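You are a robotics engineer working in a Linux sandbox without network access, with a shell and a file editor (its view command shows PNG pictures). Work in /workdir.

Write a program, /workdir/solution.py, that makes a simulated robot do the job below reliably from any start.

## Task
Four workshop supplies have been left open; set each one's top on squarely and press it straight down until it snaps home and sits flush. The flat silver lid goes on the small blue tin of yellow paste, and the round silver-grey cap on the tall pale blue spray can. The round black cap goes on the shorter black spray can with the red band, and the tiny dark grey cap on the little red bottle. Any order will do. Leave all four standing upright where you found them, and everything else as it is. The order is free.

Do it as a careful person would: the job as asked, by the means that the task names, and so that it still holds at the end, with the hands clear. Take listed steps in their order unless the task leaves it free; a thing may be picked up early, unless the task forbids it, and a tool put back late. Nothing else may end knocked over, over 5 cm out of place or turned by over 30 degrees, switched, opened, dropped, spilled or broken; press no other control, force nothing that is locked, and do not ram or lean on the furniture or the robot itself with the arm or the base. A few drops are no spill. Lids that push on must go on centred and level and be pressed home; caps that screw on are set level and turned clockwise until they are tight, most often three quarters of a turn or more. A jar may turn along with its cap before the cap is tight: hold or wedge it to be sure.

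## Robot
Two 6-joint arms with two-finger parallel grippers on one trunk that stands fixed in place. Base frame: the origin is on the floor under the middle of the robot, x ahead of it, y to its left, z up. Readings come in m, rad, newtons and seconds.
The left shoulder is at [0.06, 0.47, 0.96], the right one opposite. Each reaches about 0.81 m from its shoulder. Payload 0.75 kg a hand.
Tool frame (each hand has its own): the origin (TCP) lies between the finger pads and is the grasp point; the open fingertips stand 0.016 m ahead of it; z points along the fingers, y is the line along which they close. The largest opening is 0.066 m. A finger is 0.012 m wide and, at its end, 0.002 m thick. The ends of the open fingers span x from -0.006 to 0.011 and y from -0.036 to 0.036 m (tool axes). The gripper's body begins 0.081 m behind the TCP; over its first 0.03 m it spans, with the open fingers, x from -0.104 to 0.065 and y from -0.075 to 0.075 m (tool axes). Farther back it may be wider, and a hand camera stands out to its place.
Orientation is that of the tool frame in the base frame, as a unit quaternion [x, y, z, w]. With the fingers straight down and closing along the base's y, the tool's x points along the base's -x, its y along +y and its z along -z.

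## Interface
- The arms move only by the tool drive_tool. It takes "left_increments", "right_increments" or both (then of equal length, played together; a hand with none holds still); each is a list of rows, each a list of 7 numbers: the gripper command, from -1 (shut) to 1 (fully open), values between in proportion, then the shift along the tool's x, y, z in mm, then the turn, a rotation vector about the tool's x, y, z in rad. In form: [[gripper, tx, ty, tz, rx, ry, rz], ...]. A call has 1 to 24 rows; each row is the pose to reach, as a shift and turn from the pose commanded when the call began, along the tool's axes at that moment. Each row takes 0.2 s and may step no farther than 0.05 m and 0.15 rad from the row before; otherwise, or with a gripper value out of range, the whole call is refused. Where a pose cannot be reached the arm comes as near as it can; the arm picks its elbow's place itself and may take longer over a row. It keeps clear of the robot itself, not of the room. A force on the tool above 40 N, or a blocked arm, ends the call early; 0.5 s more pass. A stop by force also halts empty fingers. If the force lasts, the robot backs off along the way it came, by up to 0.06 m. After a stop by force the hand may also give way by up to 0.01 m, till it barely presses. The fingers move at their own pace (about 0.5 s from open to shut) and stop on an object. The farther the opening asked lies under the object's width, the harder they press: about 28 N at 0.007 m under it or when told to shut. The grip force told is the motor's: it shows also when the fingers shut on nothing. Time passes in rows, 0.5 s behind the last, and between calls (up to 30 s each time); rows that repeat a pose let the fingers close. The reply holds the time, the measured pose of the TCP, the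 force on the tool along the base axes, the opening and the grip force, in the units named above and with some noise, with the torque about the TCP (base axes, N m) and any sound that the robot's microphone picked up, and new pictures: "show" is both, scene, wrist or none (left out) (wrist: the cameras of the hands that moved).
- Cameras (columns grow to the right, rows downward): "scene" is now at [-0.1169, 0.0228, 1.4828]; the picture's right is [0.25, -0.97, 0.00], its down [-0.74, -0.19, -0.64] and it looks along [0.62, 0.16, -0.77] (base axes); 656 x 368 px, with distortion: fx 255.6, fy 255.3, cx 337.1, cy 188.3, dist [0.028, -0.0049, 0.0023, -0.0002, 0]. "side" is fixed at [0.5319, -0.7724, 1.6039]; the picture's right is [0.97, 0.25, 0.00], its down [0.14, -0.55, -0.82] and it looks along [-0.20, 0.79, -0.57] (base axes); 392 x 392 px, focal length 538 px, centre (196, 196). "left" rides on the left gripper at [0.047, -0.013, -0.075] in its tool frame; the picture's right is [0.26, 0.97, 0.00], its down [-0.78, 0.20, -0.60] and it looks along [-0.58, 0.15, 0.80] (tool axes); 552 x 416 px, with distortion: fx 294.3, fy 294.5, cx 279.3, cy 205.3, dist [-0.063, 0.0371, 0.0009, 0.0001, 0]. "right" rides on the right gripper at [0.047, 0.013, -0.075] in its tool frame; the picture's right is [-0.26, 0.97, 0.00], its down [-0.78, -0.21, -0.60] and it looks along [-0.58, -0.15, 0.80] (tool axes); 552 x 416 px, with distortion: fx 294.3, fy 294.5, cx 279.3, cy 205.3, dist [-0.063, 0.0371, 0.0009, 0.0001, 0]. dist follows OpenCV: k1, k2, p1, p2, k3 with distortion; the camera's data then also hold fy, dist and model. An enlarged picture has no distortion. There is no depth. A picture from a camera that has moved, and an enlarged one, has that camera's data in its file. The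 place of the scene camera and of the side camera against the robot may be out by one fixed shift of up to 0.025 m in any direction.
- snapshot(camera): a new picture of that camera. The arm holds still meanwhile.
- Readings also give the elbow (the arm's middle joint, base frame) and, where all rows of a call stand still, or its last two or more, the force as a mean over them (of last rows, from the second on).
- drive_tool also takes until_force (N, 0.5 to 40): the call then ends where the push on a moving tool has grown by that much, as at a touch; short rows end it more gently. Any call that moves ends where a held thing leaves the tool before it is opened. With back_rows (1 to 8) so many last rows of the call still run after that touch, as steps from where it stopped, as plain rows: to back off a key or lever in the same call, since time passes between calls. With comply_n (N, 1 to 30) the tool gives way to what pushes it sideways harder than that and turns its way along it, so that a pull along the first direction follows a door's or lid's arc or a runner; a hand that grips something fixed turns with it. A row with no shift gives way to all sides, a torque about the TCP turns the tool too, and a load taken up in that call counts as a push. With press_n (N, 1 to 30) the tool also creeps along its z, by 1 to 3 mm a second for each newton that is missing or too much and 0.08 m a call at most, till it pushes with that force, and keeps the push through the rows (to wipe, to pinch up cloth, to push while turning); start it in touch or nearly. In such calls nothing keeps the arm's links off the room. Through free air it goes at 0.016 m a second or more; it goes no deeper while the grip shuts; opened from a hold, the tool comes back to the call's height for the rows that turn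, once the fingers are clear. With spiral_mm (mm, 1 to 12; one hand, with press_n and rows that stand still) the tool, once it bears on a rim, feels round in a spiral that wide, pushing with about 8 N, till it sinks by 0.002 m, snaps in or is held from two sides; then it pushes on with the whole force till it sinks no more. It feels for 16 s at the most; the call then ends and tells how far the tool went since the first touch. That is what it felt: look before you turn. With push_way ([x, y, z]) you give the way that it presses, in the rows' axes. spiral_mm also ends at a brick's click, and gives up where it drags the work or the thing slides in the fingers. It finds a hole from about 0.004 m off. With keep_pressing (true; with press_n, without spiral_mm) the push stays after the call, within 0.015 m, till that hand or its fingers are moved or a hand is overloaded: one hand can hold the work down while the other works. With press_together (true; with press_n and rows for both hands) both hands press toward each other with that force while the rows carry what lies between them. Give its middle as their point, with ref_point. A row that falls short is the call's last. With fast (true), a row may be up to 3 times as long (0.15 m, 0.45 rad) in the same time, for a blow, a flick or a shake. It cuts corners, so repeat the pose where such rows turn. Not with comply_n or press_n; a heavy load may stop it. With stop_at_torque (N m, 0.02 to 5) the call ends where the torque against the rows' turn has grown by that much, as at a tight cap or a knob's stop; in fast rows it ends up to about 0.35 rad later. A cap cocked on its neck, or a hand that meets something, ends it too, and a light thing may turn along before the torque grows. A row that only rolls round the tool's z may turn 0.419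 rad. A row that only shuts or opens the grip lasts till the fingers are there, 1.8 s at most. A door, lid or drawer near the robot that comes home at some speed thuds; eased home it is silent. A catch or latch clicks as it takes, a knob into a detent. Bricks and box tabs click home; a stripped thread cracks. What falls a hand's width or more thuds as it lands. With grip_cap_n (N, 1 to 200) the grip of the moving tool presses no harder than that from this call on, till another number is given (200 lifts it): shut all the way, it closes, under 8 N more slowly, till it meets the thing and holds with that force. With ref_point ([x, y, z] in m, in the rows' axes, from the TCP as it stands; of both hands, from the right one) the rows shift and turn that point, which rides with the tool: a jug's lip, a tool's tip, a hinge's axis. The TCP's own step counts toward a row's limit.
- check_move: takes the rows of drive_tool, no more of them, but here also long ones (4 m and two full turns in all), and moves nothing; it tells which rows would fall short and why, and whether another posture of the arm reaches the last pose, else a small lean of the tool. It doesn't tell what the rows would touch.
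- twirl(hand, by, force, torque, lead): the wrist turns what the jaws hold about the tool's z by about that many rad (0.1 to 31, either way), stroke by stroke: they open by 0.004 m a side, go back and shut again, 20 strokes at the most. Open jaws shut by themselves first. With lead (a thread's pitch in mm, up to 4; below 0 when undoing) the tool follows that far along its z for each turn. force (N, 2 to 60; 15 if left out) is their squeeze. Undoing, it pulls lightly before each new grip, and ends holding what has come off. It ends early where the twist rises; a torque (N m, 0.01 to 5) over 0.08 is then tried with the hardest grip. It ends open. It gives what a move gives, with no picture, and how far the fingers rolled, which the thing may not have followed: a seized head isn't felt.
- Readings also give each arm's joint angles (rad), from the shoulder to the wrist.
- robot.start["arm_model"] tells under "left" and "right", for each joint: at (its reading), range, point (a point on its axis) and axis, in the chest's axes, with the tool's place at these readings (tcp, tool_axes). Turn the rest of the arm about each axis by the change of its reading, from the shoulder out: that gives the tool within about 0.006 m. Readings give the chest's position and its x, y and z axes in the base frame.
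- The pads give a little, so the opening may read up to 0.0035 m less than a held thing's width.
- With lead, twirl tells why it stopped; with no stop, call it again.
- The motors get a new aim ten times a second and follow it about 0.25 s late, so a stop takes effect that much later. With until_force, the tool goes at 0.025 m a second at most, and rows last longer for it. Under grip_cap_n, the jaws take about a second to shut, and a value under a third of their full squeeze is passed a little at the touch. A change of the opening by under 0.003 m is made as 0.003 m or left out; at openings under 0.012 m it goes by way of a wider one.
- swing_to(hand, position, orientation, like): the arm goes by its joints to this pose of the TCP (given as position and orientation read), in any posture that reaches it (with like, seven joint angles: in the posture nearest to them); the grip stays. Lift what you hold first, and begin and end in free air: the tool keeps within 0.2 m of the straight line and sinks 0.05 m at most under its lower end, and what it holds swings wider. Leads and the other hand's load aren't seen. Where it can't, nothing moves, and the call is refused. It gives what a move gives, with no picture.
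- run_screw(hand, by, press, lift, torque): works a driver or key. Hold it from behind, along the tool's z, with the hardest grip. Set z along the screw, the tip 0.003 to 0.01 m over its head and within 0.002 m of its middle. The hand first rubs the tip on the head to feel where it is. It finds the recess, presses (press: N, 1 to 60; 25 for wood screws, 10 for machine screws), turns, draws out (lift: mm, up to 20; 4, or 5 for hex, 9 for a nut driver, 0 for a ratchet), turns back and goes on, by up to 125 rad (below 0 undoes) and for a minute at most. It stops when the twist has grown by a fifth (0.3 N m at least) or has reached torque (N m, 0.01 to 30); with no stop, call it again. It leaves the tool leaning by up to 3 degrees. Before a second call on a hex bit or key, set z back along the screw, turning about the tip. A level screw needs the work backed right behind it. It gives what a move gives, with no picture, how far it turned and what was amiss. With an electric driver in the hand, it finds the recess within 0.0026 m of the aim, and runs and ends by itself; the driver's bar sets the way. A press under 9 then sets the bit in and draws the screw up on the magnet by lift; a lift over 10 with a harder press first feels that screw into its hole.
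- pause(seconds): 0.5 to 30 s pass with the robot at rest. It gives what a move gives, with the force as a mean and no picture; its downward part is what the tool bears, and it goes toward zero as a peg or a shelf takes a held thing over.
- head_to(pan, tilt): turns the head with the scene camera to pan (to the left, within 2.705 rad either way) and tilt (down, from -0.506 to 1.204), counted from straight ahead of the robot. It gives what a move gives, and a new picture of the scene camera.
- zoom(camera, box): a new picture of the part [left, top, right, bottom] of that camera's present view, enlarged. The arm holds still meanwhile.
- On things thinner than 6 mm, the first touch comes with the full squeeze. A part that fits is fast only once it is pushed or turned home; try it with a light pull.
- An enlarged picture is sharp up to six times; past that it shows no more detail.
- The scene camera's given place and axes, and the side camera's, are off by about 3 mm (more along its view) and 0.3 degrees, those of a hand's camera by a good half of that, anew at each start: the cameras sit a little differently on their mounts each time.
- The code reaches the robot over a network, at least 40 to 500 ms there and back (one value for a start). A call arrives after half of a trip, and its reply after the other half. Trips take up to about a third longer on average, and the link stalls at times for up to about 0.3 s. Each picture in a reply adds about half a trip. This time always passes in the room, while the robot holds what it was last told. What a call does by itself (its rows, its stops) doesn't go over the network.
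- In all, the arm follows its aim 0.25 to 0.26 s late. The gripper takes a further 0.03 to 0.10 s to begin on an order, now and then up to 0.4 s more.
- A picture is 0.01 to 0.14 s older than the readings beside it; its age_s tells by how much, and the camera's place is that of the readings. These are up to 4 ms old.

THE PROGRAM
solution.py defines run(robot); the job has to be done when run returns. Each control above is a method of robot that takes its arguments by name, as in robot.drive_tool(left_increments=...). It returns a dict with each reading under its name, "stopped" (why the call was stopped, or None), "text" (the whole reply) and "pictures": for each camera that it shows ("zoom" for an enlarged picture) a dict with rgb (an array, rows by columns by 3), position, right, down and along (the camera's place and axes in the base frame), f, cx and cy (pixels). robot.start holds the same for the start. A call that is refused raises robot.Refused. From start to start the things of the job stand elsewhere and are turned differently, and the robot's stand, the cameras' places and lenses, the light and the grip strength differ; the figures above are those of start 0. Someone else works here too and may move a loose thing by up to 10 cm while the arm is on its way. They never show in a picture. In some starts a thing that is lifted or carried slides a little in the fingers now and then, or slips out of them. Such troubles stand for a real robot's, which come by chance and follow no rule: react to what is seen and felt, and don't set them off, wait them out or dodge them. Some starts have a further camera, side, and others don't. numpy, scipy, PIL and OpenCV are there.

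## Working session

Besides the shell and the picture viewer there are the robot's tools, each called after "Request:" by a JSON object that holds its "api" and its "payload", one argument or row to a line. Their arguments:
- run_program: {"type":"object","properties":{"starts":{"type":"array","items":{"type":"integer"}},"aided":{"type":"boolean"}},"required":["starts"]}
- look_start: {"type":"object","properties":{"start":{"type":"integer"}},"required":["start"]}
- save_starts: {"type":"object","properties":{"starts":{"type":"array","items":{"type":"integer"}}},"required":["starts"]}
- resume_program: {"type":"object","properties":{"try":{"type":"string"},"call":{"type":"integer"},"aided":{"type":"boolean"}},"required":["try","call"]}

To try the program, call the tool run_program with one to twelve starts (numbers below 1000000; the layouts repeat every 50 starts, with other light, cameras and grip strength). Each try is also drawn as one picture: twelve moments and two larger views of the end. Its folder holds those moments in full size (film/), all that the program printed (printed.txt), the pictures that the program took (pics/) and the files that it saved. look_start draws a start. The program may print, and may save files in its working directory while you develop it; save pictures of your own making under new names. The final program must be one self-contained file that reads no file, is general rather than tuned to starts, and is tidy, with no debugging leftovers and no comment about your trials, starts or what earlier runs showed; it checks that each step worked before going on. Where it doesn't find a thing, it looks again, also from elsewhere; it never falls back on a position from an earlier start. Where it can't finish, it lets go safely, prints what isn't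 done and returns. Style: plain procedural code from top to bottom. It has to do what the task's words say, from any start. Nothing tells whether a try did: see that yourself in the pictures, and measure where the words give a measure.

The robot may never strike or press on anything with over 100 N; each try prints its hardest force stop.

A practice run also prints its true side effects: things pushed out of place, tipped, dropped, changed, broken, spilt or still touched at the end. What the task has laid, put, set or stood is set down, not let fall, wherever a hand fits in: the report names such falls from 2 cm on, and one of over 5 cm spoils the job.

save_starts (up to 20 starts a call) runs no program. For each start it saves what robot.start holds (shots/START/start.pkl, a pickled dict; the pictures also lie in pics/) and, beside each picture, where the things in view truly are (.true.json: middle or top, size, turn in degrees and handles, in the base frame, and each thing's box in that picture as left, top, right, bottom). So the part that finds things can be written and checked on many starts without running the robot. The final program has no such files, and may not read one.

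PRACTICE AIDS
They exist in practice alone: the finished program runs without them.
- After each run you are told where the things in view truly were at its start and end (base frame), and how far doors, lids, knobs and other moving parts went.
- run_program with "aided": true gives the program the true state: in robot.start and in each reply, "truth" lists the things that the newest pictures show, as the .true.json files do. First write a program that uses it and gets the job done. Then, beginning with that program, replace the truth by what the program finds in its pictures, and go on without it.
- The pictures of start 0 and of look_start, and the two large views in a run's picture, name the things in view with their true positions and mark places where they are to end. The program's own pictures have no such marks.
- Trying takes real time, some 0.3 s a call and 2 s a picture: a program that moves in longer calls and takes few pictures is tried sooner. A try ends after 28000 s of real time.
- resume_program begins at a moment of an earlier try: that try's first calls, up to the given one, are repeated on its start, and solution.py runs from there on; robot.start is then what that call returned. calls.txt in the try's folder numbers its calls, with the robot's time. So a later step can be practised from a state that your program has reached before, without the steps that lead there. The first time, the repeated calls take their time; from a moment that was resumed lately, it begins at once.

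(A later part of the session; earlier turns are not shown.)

```bash
cd /workdir && cat src/p7_hand.py src/p8_main.py
```

```text
# ---------------------------------------------------------------- close work

PAD_GIVE = 0.4 * MM
CARRYING_GRIP = 8  # N; a harder grip squashes the thin caps
HELD_SPREAD = np.array([2 * MM, 1 * MM, 2 * MM, 1.5 * DEG, 4 * DEG, 1.5 * DEG])
SWELL_SPREAD = np.array([0.008, 0.015])
CLOSE_SPREAD = np.array([5 * MM, 5 * MM, 1 * MM, 0.3 * DEG, 0.3 * DEG, 5 * DEG])
ROUGH = np.array([1.2 * MM] * 3 + [1 * DEG] * 3)
CENTRING = np.array([0.5 * MM, 0.5 * MM, 1.2 * MM] + [0.6 * DEG] * 3)
LOWERING = np.array([1.2 * MM, 1.2 * MM, 0.4 * MM] + [1.2 * DEG] * 3)
PRESSING = np.array([0.5 * MM, 0.5 * MM, 0.4 * MM] + [0.7 * DEG] * 3)


def corners(thing):
    return placed(thing.frame, np.vstack([part.points for part in parts_at(thing, thing.frame)]))


def close_up(job, picture, points):
    """The part of a hand's picture that shows the points, enlarged where that pays."""
    pixels = np.clip(project(picture, true_camera(job, picture), points), 0, picture["rgb"].shape[1::-1])
    low, high = pixels.min(0), pixels.max(0)
    factor = min(np.min(picture["rgb"].shape[1::-1] / (high - low + 30)), 3)
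    return enlarged(job, picture, (low + high) / 2, factor) if factor > 1.3 else picture


def locate(job, picture, thing, reach=0.0):
    """Refine the place of a standing thing, which may be off by reach; returns the share of edges that agree."""
    frame = standing(*thing.frame[:2, 3], yaw_of(thing.frame), thing.level)
    if reach:
        shifts = grid(reach, 1 * MM, (1, 1, 0))
        scores = scan(job, picture, thing, frame, shifts, blockers_of(job, picture, thing))
        frame = shifted(frame, shifts[np.argmax(scores - 3 * norm(shifts, axis=1))])
    frame, support = fit_standing(job, picture, thing, frame, CLOSE_SPREAD)
    job.dbg = '%.2f' % support, mmdeg(difference(frame, thing.frame))  #dev
    if support > 0.4:
        thing.frame = frame
    return support


def fit_held(job, picture, top, in_hand):
    """How the top sits in the fingers, starting from a guess: (share of edges that agree, frame in the hand, swell)."""
    tool = picture_tool(picture, job.errors)
    swell = np.array([min((picture["gap"] + PAD_GIVE) / top.width - 1, 0) * top.soft, 0])

    def moved(change):
        return tool @ nudged(np.eye(4), change[:6]) @ in_hand @ swelling(top, swell + change[6:])

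    change, support = fit(job, picture, top, moved, np.r_[HELD_SPREAD, SWELL_SPREAD * (top.soft or 0.01)], (12, 8, 5, 3, 2, 1.5, 1.5))
    return support, nudged(np.eye(4), change[:6]) @ in_hand, swell + change[6:]


def slid_guesses(job, picture, top):
    """The likeliest frames in the hand for a top that may have slid or swung between the fingers."""
    tool, shifts, guesses = picture_tool(picture, job.errors), grid(14 * MM, 1 * MM, (1, 0, 1)), []
    for swing in np.arange(-30, 31, 10) * DEG:
        in_hand = shifted(pose(turn((0, swing, 0)), (0, 0, 0)) @ shifted(top.in_hand, -TIP.mean(0)), TIP.mean(0))
        frame = tool @ in_hand @ swelling(top, top.swell)
        scores = scan(job, picture, top, frame, shifts @ tool[:3, :3].T, blockers_of(job, picture, top))
        guesses.append((scores.max(), shifted(in_hand, shifts[scores.argmax()])))
    return [in_hand for _, in_hand in sorted(guesses, key=lambda guess: -guess[0])[:3]]


def holds(arm):
    return arm.held is not None and 0.75 * arm.held.width < arm.gap < arm.held.width + 4 * MM


def look_at_top(job, arm, top, reach=0.0):
    picture = hand_picture(job, arm)
    if reach:
        locate(job, picture, top, reach)
    close = close_up(job, picture, corners(top))
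    support = locate(job, close, top)
    log(' look', draw(job, close, [top]), int(picture['calibrated']), *job.dbg, top.frame[:3, 3] / MM, tru(job, top.name))  #dev
    if support < 0.5:
        raise Trouble("the %s is not where it was" % top.name)


def look_at_held(job, arm, top, with_base=False, reach=0.0):
    """Measure how the top sits in the fingers and, if asked, where its base stands; returns how well the base shows."""
    picture = hand_picture(job, arm)
    if not holds(arm):
        log(' lost', draw(job, picture, []), arm.gap / MM, tru(job, top.name))  #dev
        raise Trouble("the %s is not in the fingers" % top.name)
    top.frame = true_tool(job, arm) @ top.in_hand
    points = corners(top)
    if with_base:
        below = corners(top.base)
        points = np.vstack([points, below[below[:, 2] > BENCH + top.seat - 45 * MM]])
    close = close_up(job, picture, points)
    support, in_hand, swell = fit_held(job, close, top, top.in_hand)
    s0 = support  #dev
    if support < 0.9 * top.support:
        others = [fit_held(job, close, top, guess) for guess in slid_guesses(job, picture, top)]
        support, in_hand, swell = max([(support + 0.03, in_hand, swell)] + others, key=lambda found: found[0])
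    slip = mmdeg(difference(in_hand, top.in_hand)); job.dbg = ()  #dev
    if support < 0.45:
        log(' unseen', draw(job, picture, [top]), s0, support, arm.gap / MM, tru(job, top.name))  #dev
        raise Trouble("the %s cannot be made out in the fingers" % top.name)
    top.support, top.in_hand, top.swell, top.frame = support, in_hand, swell, true_tool(job, arm) @ in_hand
    seen = locate(job, close, top.base, reach) if with_base else 0.0
    log(' held', draw(job, close, [top, top.base] if with_base else [top]), int(picture['calibrated']), s0, support, 'slip', slip, 'base', *job.dbg, 'REL', relative(top), 'sw', top.swell * 100, 'gap %.1f' % (arm.gap / MM), tru(job, top.name, top.base.name))  #dev
    return seen


def go(job, arm, goal):
    for via, pace in zip(route(job, arm, goal), (0.015, 0.025, 0.012)):
        if np.abs(via - arm.q).max() > 0.005:
            travel(job, arm, [via], pace)


def slide(job, arm, tool, pace=0.008):
    """Move the tool along a straight line to a frame."""
    here = true_tool(job, arm)
    change = difference(tool, here)
    shares = np.linspace(0, 1, int(norm(change[:3]) / 0.015) + 2)[1:]
    travel(job, arm, [joints_for(job, arm, nudged(here, change * share)) for share in shares], pace)


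def rise(job, arm, height):
    slide(job, arm, shifted(true_tool(job, arm), UP * height))


def ease(job, arm):
    """Take the push off whatever the hand bears on."""
    play(job, arm, [arm.q + trail(arm, arm.q, arm.way)] * 2)


def let_go(job, arm, top):
    ease(job, arm)
    arm.held, top.swell = None, np.zeros(2)
    set_fingers(job, arm, opening_for(top))
    rise(job, arm, top.height + 8 * MM)


def pick_up(job, top, plan):
    arm, turned = plan.arm, plan.heading - yaw_of(top.frame)

    def over(height):
        return upright(top.frame, height, turned) @ plan.grip

    arm.opening = opening_for(top)
    go(job, arm, joints_for(job, arm, over(top.height + 15 * MM)))
    log(' route', job.dbg)  #dev
    look_at_top(job, arm, top, 12 * MM)
    for height in (top.height - top.tip_height + 7 * MM, 4.5 * MM):
        slide(job, arm, over(height), 0.006)
        settle(job, arm, over(height), CENTRING)
        look_at_top(job, arm, top)
    settle(job, arm, over(2 * MM), CENTRING, 3)
    settle(job, arm, over(0), LOWERING, 3)
    log(' off', mmdeg(difference(true_tool(job, arm), over(0))), 'F', arm.force)  #dev
    set_fingers(job, arm, 0, CARRYING_GRIP if top.height > 6 * MM else 200)
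    top.in_hand, top.support, arm.held = inv(true_tool(job, arm)) @ upright(top.frame, 0, turned), 0.75, top
    top.in_hand[1, 3] = 0
    look_at_held(job, arm, top)
    rise(job, arm, 20 * MM + (top.base.height - top.level) * (top.level > 0))
    top.level = 0.0
    look_at_held(job, arm, top)


def put_down(job, arm, top):
    spot = free_spot(job, arm, top)
    if spot is None:
        raise Trouble("there is no room to set the %s down" % top.name)
    go(job, arm, joints_for(job, arm, shifted(spot, UP * 20 * MM) @ inv(top.in_hand)))
    lowest = placed(inv(top.in_hand), TIP)[:, 2].min()
    for height in (8 * MM, 1 * MM):
        slide(job, arm, shifted(spot, UP * (height + max(1 * MM - lowest, 0))) @ inv(top.in_hand), 0.005)
    top.frame = spot
    let_go(job, arm, top)


def press(job, arm, top, over):
    """Push straight down in small steps, keeping the top centred and level, until it snaps home or will not."""
    job.snapped = False
    for _ in range(30):
        tool = true_tool(job, arm)
        height = (tool @ top.in_hand)[2, 3] - top.base.frame[2, 3]
        log('   step', relative(top, tool @ top.in_hand), 'F', arm.force, 'lead', (arm.aim - arm.q) / MM, 'gap %.1f' % (arm.gap / MM))  #dev
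        if (job.snapped or height < top.seat - 5 * MM or arm.force[2] > 30
                or placed(tool, TIP)[:, 2].min() < BENCH + top.shoulder + 0.5 * MM):
            break
        travel(job, arm, [arm.q + correction(job, arm, over(height - 1.5 * MM), PRESSING)], 0.003)
    top.done = job.snapped


def put_on(job, arm, top):
    base = top.base
    cost, heading = setting_heading(job, arm, top, inv(top.in_hand))
    if not np.isfinite(cost):
        raise Trouble("the %s cannot be set on as it is held" % top.name)
    turned = heading - yaw_of(base.frame)

    def over(height):
        return upright(base.frame, height, turned) @ inv(top.in_hand)

    go(job, arm, joints_for(job, arm, over(base.height + top.hover + 8 * MM)))
    log(' route', job.dbg)  #dev
    if look_at_held(job, arm, top, True, 4 * MM) < 0.65 and not find(job, take_survey(job), base, 12 * MM):
        raise Trouble("the %s is not where it was" % base.name)
    for height in np.linspace(base.height + top.hover, top.seat + 7 * MM, 3):
        settle(job, arm, over((true_tool(job, arm) @ top.in_hand)[2, 3] - base.frame[2, 3] - 1 * MM), ROUGH, 2)
        slide(job, arm, over(height), 0.005)
        settle(job, arm, over(height), CENTRING)
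        look_at_held(job, arm, top, True)
    set_fingers(job, arm, 0)
    look_at_held(job, arm, top, True)
    settle(job, arm, over(top.seat + 6 * MM), CENTRING)
    press(job, arm, top, over)
    top.level, top.frame = top.seat, upright(base.frame, top.seat)
    let_go(job, arm, top)
    log(' end', draw(job, hand_picture(job, arm), [top, base]), top.done, tru(job, top.name, base.name))  #dev


def push_home(job, top, plan):
    """Press a top that lies loose on its base with the shut fingertips."""
    arm, turned = plan.arm, plan.heading - yaw_of(top.frame)

    def over(height):
        return upright(top.base.frame, height, turned) @ plan.grip

    arm.opening = opening_for(top)
    go(job, arm, joints_for(job, arm, over(top.seat + 25 * MM)))
    look_at_top(job, arm, top, 8 * MM)
    top.in_hand, top.base.frame = inv(plan.grip), standing(*top.frame[:2, 3], yaw_of(top.frame))
    set_fingers(job, arm, 0)
    slide(job, arm, over(top.seat + 7 * MM), 0.005)
    settle(job, arm, over(top.seat + 7 * MM), CENTRING)
    press(job, arm, top, over)
    ease(job, arm)
    rise(job, arm, 25 * MM)
    log(' pushed', draw(job, hand_picture(job, arm), [top, top.base]), top.done, tru(job, top.name, top.base.name))  #dev


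# ---------------------------------------------------------------- the job

MOST_TRIES = 6  # for each top


def find(job, picture, thing, reach=None):
    """Look for a thing within reach of where it was, or anywhere; True if it is there."""
    low, high = WORK_AREA if reach is None else (thing.frame[:2, 3] - reach, thing.frame[:2, 3] + reach)
    frame, score = search(job, picture, thing, low, high)
    found = score > thing.least_score * (0.7 if reach and reach < 20 * MM else 1)
    job.found.append('%s%s/%s:%.2f%s' % (thing.name[:7], '^' * (thing.level > 0), reach and int(reach / MM), score, '' if found else '!'))  #dev
    if found:
        thing.frame = frame
    return found


def find_on_base(job, picture, top):
    """Look for a top on its base; one that has snapped on may have been moved together with it."""
    known, top.frame, top.level = top.frame, upright(top.base.frame, top.seat), top.seat
    if find(job, picture, top, 10 * MM) or top.done and find(job, picture, top, 110 * MM):
        top.base.frame = standing(*top.frame[:2, 3], yaw_of(top.frame if top.yaws > 1 else top.base.frame))
    else:
        top.frame, top.level, top.done = known, 0.0, False


def find_things(job):
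    """Bring the places of all things up to date; one that does not show has no frame."""
    picture, held = take_survey(job), [arm.held for arm in job.arms.values()]
    job.found = []  #dev
    for top in job.tops:
        if top.tries and top.base.frame is not None and not any(top is other for other in held):
            find_on_base(job, picture, top)
    settled = held + [thing for top in job.tops if top.level for thing in (top, top.base)]
    for thing in job.things.values():
        if not any(thing is other for other in settled):
            if not (thing.frame is not None and find(job, picture, thing, 10 * MM) or find(job, picture, thing)):
                thing.frame = None
    log('FOUND', draw(job, picture, [t for t in job.things.values() if t.frame is not None]), *job.found)  #dev


def work_on(job):
    """Take the next step of the job; False if there is none left that can be taken."""
    for arm in job.arms.values():
        if arm.held:
            top = arm.held
            top.tries += 1
            look_at_held(job, arm, top)
            if (top.base.frame is not None and top.tries <= MOST_TRIES
                    and np.isfinite(setting_heading(job, arm, top, inv(top.in_hand))[0])):
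                put_on(job, arm, top)
            else:
                put_down(job, arm, top)
            return True
    tops = [top for top in job.tops if not top.done and top.tries < MOST_TRIES and top.frame is not None and top.base.frame is not None]
    for top, purpose in [(top, "push" if top.level else "set") for top in tops] + [(top, "move") for top in tops if not top.level]:
        plan = plan_grip(job, top, purpose)
        if np.isfinite(plan.cost):
            log('==', top.name, purpose, plan.arm.name, 'pitch %.0f off %.0f head %.0f cost %.1f t %.0f' % (plan.pitch / DEG, plan.offset / MM, plan.heading / DEG, plan.cost, job.reply["time_s"]))  #dev
            top.tries += 1
            if purpose == "push":
                push_home(job, top, plan)
            else:
                pick_up(job, top, plan)
                (put_on if purpose == "set" else put_down)(job, plan.arm, top)
            return True
    return False


def withdraw(job, arm, upset):
    """Park an arm; after a trouble it first frees itself and rises."""
    if upset and np.abs(arm.q - parked(arm)).max() > 0.1:
        if not holds(arm):
            set_fingers(job, arm, opening_for(arm.held) if arm.held else arm.opening)
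            arm.held = None
        rise(job, arm, 40 * MM)
    go(job, arm, parked(arm))


def run(robot):
    things = describe_things()
    job = SimpleNamespace(robot=robot, arms={hand: describe_arm(robot.start, hand) for hand in HANDS}, things=things,
                          tops=[things[name] for name in ("lid", "tiny cap", "black cap", "silver cap")], snapped=False,
                          errors=np.zeros(48), spread=np.diag(np.square(SCENE_SPREAD + 2 * ARM_SPREAD)))
    note(job, robot.start)
    for arm in job.arms.values():
        arm.aim = arm.q
        seat_camera(job, tagged(robot.start["pictures"][arm.name], arm))
    for arm in job.arms.values():
        travel(job, arm, [parked(arm)])
    job.survey = take_survey(job)
    mark_bare_bench(job, job.survey)
    for arm in job.arms.values():
        calibrate_arm(job, arm)
    for _ in range(4 * MOST_TRIES + 4):
        find_things(job)
        try:
            if not work_on(job):
                break
            upset = False
        except Trouble as trouble:
            print(trouble)
            log('TROUBLE', trouble, job.reply["time_s"], [a.gap for a in job.arms.values()])  #dev
            upset = True
        for arm in job.arms.values():
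            withdraw(job, arm, upset)
    for top in job.tops:
        print("The %s is %s the %s." % (top.name, "on" if top.done else "NOT fast on", top.base.name))
    log('END', [top.done for top in job.tops], job.reply["time_s"], time.process_time())  #dev
```

```bash
cd /workdir && cat src/p3_shapes.py src/p4_find.py; cat mk.py dev_log.py core.py ed.py t18.py
```

```text
# ---------------------------------------------------------------- the things' shapes

def ring(z, half_length, half_width, corner):
    angles = (np.arange(32) + 0.5) * np.pi / 16
    way = np.c_[np.cos(angles), np.sin(angles)]
    return np.c_[corner * way + np.sign(way) * (half_length - corner, half_width - corner), np.full(32, z)]


def solid(points):
    """A convex part from points in mm: its faces' planes, and its edges with the two faces beside each."""
    points = np.unique(np.round(points, 9), axis=0) * MM
    hull = ConvexHull(points)
    faces = np.c_[np.repeat(np.arange(hull.nsimplex), 3), hull.neighbors.ravel()]
    ends = hull.simplices[:, [[1, 2], [0, 2], [0, 1]]].reshape(-1, 2)
    flatness = np.prod(hull.equations[faces, :3], 1).sum(1)
    real = (faces[:, 0] < faces[:, 1]) & (flatness < 0.99999)
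    return SimpleNamespace(points=points, planes=np.unique(np.round(hull.equations, 7), axis=0),
                           edges=points[ends[real]], sides=hull.equations[faces[real]], sharp=flatness[real] < 0.9)


def lathe(*profile):
    return solid(np.vstack([ring(z, radius, radius, radius) for radius, z in profile]))


def rounded_box(length, width, low, high, radius):
    rings = []
    for angle in np.linspace(0, np.pi / 2, 7):
        corner, rise = radius * np.sin(angle), radius * (1 - np.cos(angle))
        rings += [ring(z, length / 2 - radius + corner, width / 2 - radius + corner, corner)
                  for z in (low + rise, high - rise)]
    return solid(np.vstack(rings))


def plate(length, width, low, high):
    return solid(np.vstack([ring(z, length / 2, width / 2, 0) for z in (low, high)]))


# The outlines of the letters printed on the lid, as x and y in mm from its middle.
LETTERS = (
    (-16.9, -4.55, -16.9, 4.65, -10.25, 4.65, -10.25, 3.3, -15.1, 3.3, -15.1, 0.4, -10.4, 0.4, -10.4, -1, -15.1, -1, -15.1, -4.55),
    (-8.7, -4.55, -8.7, 4.65, -6.95, 4.65, -6.95, -3.15, -2, -3.15, -2, -4.55),
    (-0.5, 4.65, -0.5, -1.7, 0.15, -3.4, 1.4, -4.35, 3.4, -4.7, 5.4, -4.4, 6.9, -3.2, 7.45, -1.7,
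     7.45, 4.65, 5.7, 4.65, 5.7, -1.4, 4.9, -2.9, 3.4, -3.3, 2, -2.9, 1.25, -1.4, 1.25, 4.65),
    (8.6, -4.55, 11.65, 0.35, 8.9, 4.65, 10.7, 4.65, 12.8, 1.45, 14.9, 4.65, 16.7, 4.65, 14, 0.35,
     17.05, -4.55, 15.15, -4.55, 12.8, -0.85, 10.45, -4.55))


def lettering(way, z):
    """A flat part whose edges are those of the letters, reading one way (1) or the other (-1)."""
    loops = [np.insert(way * np.reshape(letter, (-1, 2)), 2, z, axis=1) * MM for letter in LETTERS]
    part = plate(35, 10, z - 0.05, z)
    part.edges = np.vstack([np.stack([loop, np.roll(loop, 1, 0)], 1) for loop in loops])
    part.sides, part.sharp = np.tile(np.r_[UP, -z * MM], (len(part.edges), 2, 1)), True
    return part


# A finger's sections along the tool's z: z, back and front x, inner and outer y from its pad.
FINGER = np.array([(15.06, -1.19, 9.26, 0.0, 0.2), (-35.0, -18.4, 18.73, 4.6, 24.1), (-70.0, -26.0, 28.0, 7.8, 30.0)])


def finger(side, sections, gap=0.0):
    return solid(np.array([(x, side * (y + gap / 2), z) for z, back, front, inner, outer in sections
                           for x in (back, front) for y in (inner, outer)]))


FINGERS = {side: finger(side, FINGER + (0.6, -0.6, 0.6, -0.5, 1.0)) for side in (-1, 1)}


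def parts_at(thing, frame):
    """A cap's skirt shows only once it is off the bench."""
    return thing.lifted if frame[2, 3] > BENCH + 4 * MM else thing.parts


def hidden(eye, points, part):
    """Which points the part hides from the eye, all in the part's own axes."""
    start = part.planes[:, :3] @ eye + part.planes[:, 3] + 0.2 * MM
    rate = (points - eye) @ part.planes[:, :3].T
    crossing = -start / np.where(rate == 0, 1e-12, rate)
    return np.where(rate < 0, crossing, 0).max(1) < np.minimum(np.where(rate >= 0, crossing, 1).min(1), 1)


def outline(picture, camera, parts, frame, blockers, count):
    """Points (in the parts' axes) on their visible edges, with their normals in the picture.

    Count points are spread over those edges that lie within the picture."""
    eye, edges = placed(inv(frame), camera[:3, 3]), []
    for part in parts:
        facing = (part.sides @ np.r_[eye, 1] > 0).sum(1)
        edges.append(part.edges[(facing == 1) | (facing == 2) & part.sharp])
    edges = np.vstack(edges)
    if not len(edges):
        return np.zeros((0, 3)), np.zeros((0, 2))
    reach = np.r_[0, np.cumsum(norm(np.cross(edges[:, 1] - edges[:, 0], unit(edges[:, 0] - eye)), axis=1))]
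    index, share = np.divmod(np.interp((np.arange(6 * count) + 0.5) / (6 * count) * reach[-1], reach, np.arange(len(reach))), 1)
    first, last = edges[index.astype(int)].transpose(1, 0, 2)
    points = first + share[:, None] * (last - first)
    pixels = project(picture, camera, placed(frame, points))
    along = project(picture, camera, placed(frame, points + 1e-4 * unit(last - first))) - pixels
    seen = np.flatnonzero(in_picture(picture, pixels, 4) & (norm(along, axis=1) > 0))
    seen = seen[::max(round(len(seen) / count), 1)]
    for part, place in [(part, frame) for part in parts] + blockers:
        seen = seen[~hidden(placed(inv(place), camera[:3, 3]), placed(inv(place) @ frame, points[seen]), part)]
    return points[seen], unit(along[seen][:, ::-1] * (1, -1))


# ---------------------------------------------------------------- fitting shapes to pictures

def edge_map(picture, blur=0):
    """Edges as vectors at twice their normal's angle; all clear edges count about alike."""
    maps = picture.setdefault("edges", {})
    if not maps:
        smooth = cv2.GaussianBlur(picture["rgb"].astype(np.float32), (0, 0), 1.1)
        dx, dy = cv2.Sobel(smooth, -1, 1, 0), cv2.Sobel(smooth, -1, 0, 1)
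        energy = (dx * dx + dy * dy).sum(2)
        level = cv2.GaussianBlur(energy, (0, 0), 3) + 2 * np.median(energy[::4, ::4]) + 10
        maps[0] = np.dstack([(dx * dx - dy * dy).sum(2), 2 * (dx * dy).sum(2)]) / level[..., None]
    if blur not in maps:
        maps[blur] = cv2.GaussianBlur(maps[0], (0, 0), blur) * np.sqrt(1 + blur ** 2)
    return maps[blur]


def edge_strength(edges, pixels, normals):
    doubled = np.stack([normals[..., 0] ** 2 - normals[..., 1] ** 2, 2 * normals[..., 0] * normals[..., 1]], -1)
    return np.sum(sample(edges, pixels) * doubled, -1)


def nearest_edges(picture, pixels, normals, reach):
    """How far along each normal the likeliest edge lies (pixels), and how clear it is (0 to 1)."""
    steps = np.arange(-np.ceil(2 * reach) - 1, np.ceil(2 * reach) + 2)
    profile = edge_strength(edge_map(picture), pixels[:, None] + steps[:, None] * normals[:, None], normals[:, None])
    before, here, after = profile[:, :-2], profile[:, 1:-1], profile[:, 2:]
    clear = np.clip(here / 1.5, 0, 1) * (here > before) * (here >= after)
    best = np.arange(len(pixels)), np.argmax(clear * np.exp(-0.5 * (steps[1:-1] / reach) ** 2), 1)
    rest = (after - before)[best] / np.maximum(2 * (2 * here - before - after)[best], 1e-6)
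    return steps[1:-1][best[1]] + np.clip(rest, -0.5, 0.5), clear[best]


def fit_edges(picture, camera, parts, blockers, moved, spread, change, reaches):
    """Improve the change for which the parts, in the frame moved(change), have their edges on the picture's.

    The spread tells how large each number of the change may be. Returns the share of the edges
    that agree and the change."""
    trust = 1 / np.square(spread)
    for reach in reaches:
        points, normals = outline(picture, camera, parts, moved(change), blockers, 300)
        if len(points) < 25:
            return 0.0, change

        def pixels(more):
            return project(picture, camera, placed(moved(change + more), points))

        offsets, clear = nearest_edges(picture, pixels(0), normals, reach)
        slope, step = slopes(lambda more: np.sum(pixels(more) * normals, 1), len(spread)), 0 * change
        for width in reach * np.array([2, 1, 0.7, 0.6, 0.6]):
            weighted = slope.T * clear / (1 + ((offsets - slope @ step) / width) ** 2) ** 2 / 20
            step = np.linalg.solve(weighted @ slope + np.diag(trust), weighted @ offsets - trust * change)
        change = change + step
    return np.mean(clear * np.exp(-0.5 * ((offsets - slope @ step) / 1.2) ** 2)), change


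def fit(job, picture, thing, moved, spread, reaches=(8, 5, 3, 2, 1.5, 1.5)):
    """Fit a thing to a picture. From close by, print tells more than a shiny rim, whose bright part shifts with the light."""
    camera, blockers, frame = true_camera(job, picture), blockers_of(job, picture, thing), moved(0 * spread)
    support, change = fit_edges(picture, camera, parts_at(thing, frame), blockers, moved, spread, 0 * spread, reaches)
    if thing.prints and pixels_per_metre(job, picture, frame[:3, 3]) > 3000:
        starts = [0 * spread] + [change + np.r_[shift, 0 * spread[3:]] for shift in grid(1 * MM, 1 * MM, (1, 1, 0))]
        fits = [fit_edges(picture, camera, [part], blockers, moved, spread, start, (4, 2.5, 1.5, 1.5))
                for part in thing.prints for start in starts]
        job.fits = support, change, fits  #dev
        support, change = max(fits + [(0.65 * support, change)], key=lambda found: found[0])
    return change, support


def fit_standing(job, picture, thing, frame, spread):
    spread = np.r_[spread[:5], spread[5] if thing.yaws > 1 else 1e-5]
    change, support = fit(job, picture, thing, lambda change: nudged(frame, change), spread)
    return nudged(frame, change), support


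def pixels_per_metre(job, picture, place):
    return picture["f"] / norm(place - true_camera(job, picture)[:3, 3])


def scan(job, picture, thing, frame, shifts, blockers):
    """How well the thing's outline matches the picture at each shift from the frame."""
    camera = true_camera(job, picture)
    points, normals = outline(picture, camera, parts_at(thing, frame), frame, blockers, 100)
    if len(points) < 20:
        return np.zeros(len(shifts))
    edges = edge_map(picture, int(np.clip(pixels_per_metre(job, picture, frame[:3, 3]) * 0.8 * MM, 2, 6)))
    pixels = project(picture, camera, placed(frame, points) + shifts[:, None])
    return np.clip(edge_strength(edges, pixels, normals), -0.5, 2).mean(1)


def grid(reach, step, axes):
    """Shifts of up to reach along the axes that are marked with 1."""
    return np.stack(np.meshgrid(*[np.arange(-reach * used, reach * used + step / 2, step) for used in axes]), -1).reshape(-1, 3)


def seat_camera(job, picture):
    """Refine where a hand's camera sits against the fingers, from their own outline."""
    seat, tool = picture["arm"].errors[9:12], picture_tool(picture, job.errors)
    parts = [finger(side, FINGER[:2], picture["gap"] / MM) for side in (-1, 1)]
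    for part in parts:
        at_tip = part.edges[..., 2].max(1) > 0
        part.edges, part.sides, part.sharp = part.edges[at_tip], part.sides[at_tip], False
    fingers, shifts = SimpleNamespace(name="fingers", parts=parts, lifted=parts, prints=()), grid(7.5 * MM, 0.75 * MM, (1, 1, 1))
    rough = shifts[np.argmax(scan(job, picture, fingers, tool, shifts @ tool[:3, :3].T, []))]
    change, support = fit(job, picture, fingers, lambda change: tool @ pose(np.eye(3), rough + change), np.full(3, 2 * MM))
    job.dbg = rough + change, support  #dev
    if support > 0.65:
        gain = job.spread[:, seat] @ inv(job.spread[np.ix_(seat, seat)] + np.eye(3) * (0.6 * MM) ** 2)
        job.errors, job.spread = job.errors - gain @ (rough + change), job.spread - gain @ job.spread[seat]


def likeness(job, picture, thing, points):
    """How far the picture has the thing's own colour at these points (0 to 1)."""
    if "tints" not in picture:
        picture["tints"] = np.log((cv2.blur(picture["rgb"], (7, 7)).astype(np.float32) + 5) / bench_colour(job, picture))
    pixels = project(picture, true_camera(job, picture), points)
    red, green, blue = sample(picture["tints"], pixels[None])[0].T
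    return in_picture(picture, pixels) * np.clip(0.5 + np.min(thing.tint(red, green, blue), 0) / 0.3, 0, 1)


def swelling(thing, swell):
    """The map that widens and lengthens a thing about its middle, as a squeeze does to a thin cap."""
    return pose(np.diag(1 + swell[[0, 0, 1]]), -UP * swell[1] * thing.height / 2)


def blockers_of(job, picture, thing):
    """The parts that may stand between the camera and the thing, each with its frame."""
    parts = [(part, other.frame @ swelling(other, other.swell)) for other in job.things.values()
             if other is not thing and other.frame is not None for part in other.cover or parts_at(other, other.frame)]
    if picture["arm"] and thing.name != "fingers":
        tool = picture_tool(picture, job.errors)
        parts += [(FINGERS[side], shifted(tool, tool[:3, 1] * side * picture["gap"] / 2)) for side in (-1, 1)]
    return parts


STANDING_SPREAD = np.array([10 * MM, 10 * MM, 1 * MM, 0.1 * DEG, 0.1 * DEG, 10 * DEG])


def search(job, picture, thing, low, high):
    """The best place for the thing, standing at its level over the bench, within a rectangle: (frame, score from 0 to 1)."""
    blockers, found, cell = blockers_of(job, picture, thing), [], 50 * MM
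    for x, y in itertools.product(np.arange(low[0], high[0], cell), np.arange(low[1], high[1], cell)):
        spots = np.stack(np.meshgrid(np.arange(x, min(x + cell, high[0]), 1.5 * MM),
                                     np.arange(y, min(y + cell, high[1]), 1.5 * MM), BENCH + thing.level), -1).reshape(-1, 3)
        spots = spots[np.mean([likeness(job, picture, thing, spots + point) for point in thing.swatch[::7]], 0) > 0.4]
        if len(spots):
            frames = [standing(*spots.mean(0)[:2], yaw, thing.level) for yaw in np.arange(thing.yaws) * np.pi / thing.yaws]
            scores = np.array([scan(job, picture, thing, frame, spots - frame[:3, 3], blockers) for frame in frames])
            yaw, spot = np.unravel_index(scores.argmax(), scores.shape)
            found.append((scores.max(), pose(frames[yaw][:3, :3], spots[spot])))
    best, camera = (None, 0.0), true_camera(job, picture)
    for _, frame in sorted(found, key=lambda entry: -entry[0])[:8]:
        frame, score = fit_standing(job, picture, thing, frame, STANDING_SPREAD)
        visible, whole = (len(outline(picture, camera, parts_at(thing, frame), frame, before, 100)[0]) for before in (blockers, []))
        score *= np.sqrt(visible / max(whole, 40)) * likeness(job, picture, thing, placed(frame, thing.swatch)).mean()
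        if score > best[1]:
            best = frame, score
    return best


def describe_things():
    """The four supplies and their tops, large ones first; lengths in mm.

    A tint lists what is positive where a picture has the thing's colour, from the logarithms
    of red, green and blue against the bench's."""
    def thing(name, parts, bulk, yaws, least_score, swatch_height, tint, lifted=None, cover=None, prints=()):
        size = np.vstack([part.points for part in parts]).max(0)
        swatch = np.vstack([ring(swatch_height * MM, 1, 1, 1)[::2] * (*share * size[:2], 1) for share in (0.8, 0.5)])
        return name, SimpleNamespace(name=name, parts=parts, lifted=lifted or parts, cover=cover, prints=prints, bulk=np.array(bulk) * MM, height=bulk[-1][1] * MM,
                                     yaws=yaws, least_score=least_score, swatch=swatch, tint=tint,
                                     frame=None, level=0.0, swell=np.zeros(2))

    def button(top):
        return lathe((7.4, top - 11.3), (7.4, top - 1), (6.4, top))

    things = dict([
        thing("blue can", [lathe((32, 0), (32, 153.4)), lathe((32, 153.4), (32, 156), (25.8, 166), (16.4, 174)),
                           lathe((16.4, 174), (16.4, 177)), button(192)], [(32, 163), (20, 177), (8, 192)],
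              1, 0.47, 120, lambda r, g, b: (g - 0.35, b - r + 0.25)),
        thing("black can", [lathe((25, 0), (25, 123.8), (21.1, 125.9)), lathe((21.1, 125.9), (16.1, 144)), button(159)],
              [(25, 126), (19, 144), (8, 159)], 1, 0.46, 90, lambda r, g, b: (0.45 - np.minimum(r, g),)),
        thing("tin", [plate(56, 32, 16.85, 16.9)], [(35, 17)], 30, 0.8, 17, lambda r, g, b: (g - 0.4, g - b - 0.25)),
        thing("bottle", [rounded_box(22, 16, 0, 40.2, 5), lathe((3.55, 40.2), (1.3, 50))], [(12, 40), (4, 50)],
              10, 0.57, 36, lambda r, g, b: (r - 0.3, r - g - 0.1)),
        thing("silver cap", [lathe((25, 0), (25, 35), (22, 38))], [(25, 38)], 1, 0.52, 38, lambda r, g, b: (g - 0.2,),
              [lathe((25, -5.25), (25, 35), (22, 38))]),
        thing("black cap", [lathe((23, 0), (23, 35), (20.1, 38))], [(23, 38)], 1, 0.52, 38, lambda r, g, b: (0.25 - g,),
              [lathe((23, -4.55), (23, 35), (20.1, 38))]),
        thing("lid", [plate(64.8, 40.8, 4.3, 4.35)], [(37, 5)], 30, 0.78, 5, lambda r, g, b: (g - 0.35, 0.4 - np.abs(r - b)),
              cover=[plate(67, 43, -0.5, 5)], prints=[lettering(way, 5) for way in (1, -1)]),
        thing("tiny cap", [lathe((8, 0), (7, 14))], [(8, 14)],
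              1, 0.6, 14, lambda r, g, b: (0.75 - g, g + 0.15, 0.4 - np.abs(r - b)))])
    for name, base, seat, shoulder, width, hover, tip_height, pitch, soft in (
            ("lid", "tin", 17.5, 0, 42, 28, 1.1, 15, False), ("tiny cap", "bottle", 40, 40.2, 15.6, 15, 5.5, 15, False),
            ("black cap", "black can", 139, 125, 46, 10, 18, 30, True), ("silver cap", "blue can", 172, 167, 50, 10, 18, 30, True)):
        vars(things[name]).update(base=things[base], seat=seat * MM, shoulder=shoulder * MM, width=width * MM, hover=hover * MM,
                                  tip_height=tip_height * MM, pitch=pitch * DEG, soft=soft, done=False, tries=0)
    return things
import glob,sys
def source(dev=False):
    s=''.join(open(f).read() for f in sorted(glob.glob('/workdir/src/p*.py')))
    return s if dev else ''.join(l for l in s.splitlines(True) if not l.rstrip().endswith('#dev'))
if __name__=='__main__':
    s=source(len(sys.argv)>1)
    for f in sys.argv[1:]: s+='\n\n'+open(f).read()
    open('/workdir/solution.py','w').write(s)
    compile(s,'solution.py','exec')
import pickle, time
np.set_printoptions(precision=1,suppress=True,linewidth=200)
LOG=open('log.txt','w'); MOVES=open('moves.txt','w')
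def log(*a): LOG.write(' '.join(('%.2f'%x if isinstance(x,float) else str(x)) for x in a)+'\n'); LOG.flush()
NAMES={'flux tin':'tin','zinc spray can':'blue can','glue activator can':'black can','threadlock bottle':'bottle','zinc spray can cap':'silver cap','glue activator can cap':'black cap','flux tin lid':'lid','threadlock cap':'tiny cap'}
def true_things(reply):
    t=reply.get('truth') or []
    if isinstance(t,dict): t=t.get('things',t)
    return {NAMES.get(x['name'],x['name']):x for x in t}
def tru(job,*names):
    t=true_things(job.reply)
    return ' '.join('%s:%s t%s y%s'%(n[:9],(np.array(t[n]['centre'])*1000).round().astype(int),t[n].get('tilt'),t[n].get('yaw')) for n in names if n in t)
def mmdeg(d): return np.r_[d[:3]/MM,d[3:]/DEG]
NPIC=[0]
def draw(job,p,things,tag=''):
    cam=true_camera(job,p); im=np.ascontiguousarray(p['rgb'][:,:,::-1]); im=(255*(im/255.)**.75).astype(np.uint8)
    for th in things:
        fr=th.frame@swelling(th,th.swell); pts,n=outline(p,cam,parts_at(th,fr),fr,blockers_of(job,p,th),160); px=project(p,cam,placed(fr,pts))
        if not len(px): continue
        d,cl=nearest_edges(p,px,n,1.5)
        for (u,v),g in zip(px,cl*np.exp(-.5*(d/1.2)**2)): cv2.circle(im,(int(u*16),int(v*16)),16,(0,int(255*g),int(255*(1-g))),-1,cv2.LINE_AA,4)
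    if im.shape[1]>1000: im=cv2.resize(im,None,fx=.6,fy=.6,interpolation=cv2.INTER_AREA)
    NPIC[0]+=1; cv2.putText(im,'%d %s'%(NPIC[0],tag),(4,16),0,.5,(0,255,255),1); cv2.imwrite('d%03d.jpg'%NPIC[0],im)
    q={k:v for k,v in p.items() if k not in('edges','tints','arm','covered')}; q['arm']=p['arm'].name if p['arm'] else None
    pickle.dump(dict(picture=q,errors=job.errors,frames={n:t.frame for n,t in job.things.items()},names=[t.name for t in things],truth=true_things(job.reply),tag=tag,mounts={h:a.mount for h,a in job.arms.items()},level={n:t.level for n,t in job.things.items()},swell={n:t.swell for n,t in job.things.items()},in_hand={n:getattr(t,'in_hand',None) for n,t in job.things.items()}),open('d%03d.pkl'%NPIC[0],'wb'))
    return NPIC[0]

def sounds(job):
    return {k:v for k,v in job.reply.items() if not k.startswith(('left','right','chest','head')) and k not in('text','pictures','truth','time_s','stopped')}

def relative(top,f=None):
    f=top.frame if f is None else f; b=top.base.frame; h=(inv(b)@f)[2,3]
    return np.r_[(f[:3,3]-placed(b,UP*h))[:2]/MM,h/MM,(f[:2,2]-b[:2,2])/DEG,((yaw_of(f)-yaw_of(b))/DEG+90)%180-90 if top.yaws>1 else 0]
import mk,pickle,json,time,glob,sys
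log=lambda *a:None
mmdeg=lambda d:np.r_[d[:3]/MM,d[3:]/DEG]
exec(compile(mk.source(),'core_src','exec'))
np.set_printoptions(precision=2,suppress=True,linewidth=170)
def offline(start):
    st=pickle.load(open(f'/workdir/shots/{start}/start.pkl','rb'))
    job=SimpleNamespace(arms={h:describe_arm(st,h) for h in HANDS},errors=np.zeros(48),spread=np.diag(np.array(SCENE_SPREAD+ARM_SPREAD*2)**2))
    job.snapped=False; job.found=[]
    for a in job.arms.values(): a.calibrated_at=np.zeros(6)
    return job
def fix(p,**kw): return dict(p,cx=p['cx']-.5,cy=p['cy']-.5,**kw)
def load(run,i):
    d=sorted(glob.glob('/workdir/runs/'+run+'*'))[0]; r=pickle.load(open(d+'/d%03d.pkl'%i,'rb'))
    job=offline(int(d.split('start')[1])%50); job.errors=r['errors']; job.things=describe_things()
    for n,t in job.things.items():
        t.frame=r['frames'][n]; t.in_hand=r['in_hand'][n]; t.swell=r.get('swell',{}).get(n,np.zeros(2)); t.level=r.get('level',{}).get(n,0.)
    p=dict(r['picture']); p['arm']=job.arms[p['arm']] if p['arm'] else None
    if 'mounts' in r:
        for h,m in r['mounts'].items(): job.arms[h].mount=m
    if p['arm'] and 'read' not in p: p['read']=given_camera(p)@inv(p['arm'].mount)
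    return job,p,r
def edit(f,*pairs):
    f='/workdir/src/'+f if '/' not in f and f[0]=='p' and f[1].isdigit() else f
    s=open(f).read()
    for a,b in pairs:
        if isinstance(a,tuple):
            i=s.index(a[0]); j=s.index(a[1],i) if a[1] else len(s); s=s[:i]+b+s[j:]
        else:
            assert a in s,(f,a); s=s.replace(a,b)
    open(f,'w').write(s)
import mk
from core import *
exec(compile(mk.source(True),'core_src','exec'))
from truth import truth
for s in ([int(a) for a in sys.argv[1:]] or range(30)):
    job=offline(s); job.things=describe_things(); tr=truth(s); o='%2d'%s; t=time.time()
    if s==5: j5,job.survey,_=load('016_start5',1); job.errors[:6]=j5.errors[:6]; job.survey['covered']=np.ones(job.survey['rgb'].shape[:2],bool); mark_bare_bench(job,job.survey)
    for n,th in job.things.items(): th.frame=standing(*tr[n][:2],tr[n][2]*DEG)
    for n in ('lid','tiny cap','black cap','silver cap'):
        top=job.things[n]; p=plan_grip(job,top,'set'); m=' '
        if not np.isfinite(p.cost): p=plan_grip(job,top,'move'); m='M'
        o+=' |%s%s%s p%3.0f h%4.0f c%4.1f'%(m,p.arm.name[0],'%3.0f'%(p.offset/MM) if top.yaws>1 else '',p.pitch/DEG,(p.heading/DEG+180)%360-180,p.cost) if np.isfinite(p.cost) else ' |         NONE      '
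        if m=='M' and np.isfinite(p.cost):
            top.in_hand=inv(p.grip); top.frame=free_spot(job,p.arm,top) if hasattr(job,'survey') else top.frame; p=plan_grip(job,top,'set'); print('relay',top.frame[:2,3],yaw_of(top.frame)/DEG,p.arm.name,p.pitch/DEG,p.cost)
        top.frame=shifted(top.base.frame,UP*top.seat); top.level=top.seat
        p=plan_grip(job,top,'push'); o+=' %s%2.0f %3.1f'%(p.arm.name[0],p.pitch/DEG,p.cost) if np.isfinite(p.cost) else ' NONE   '
    print(o,'%.1f'%(time.time()-t))
```

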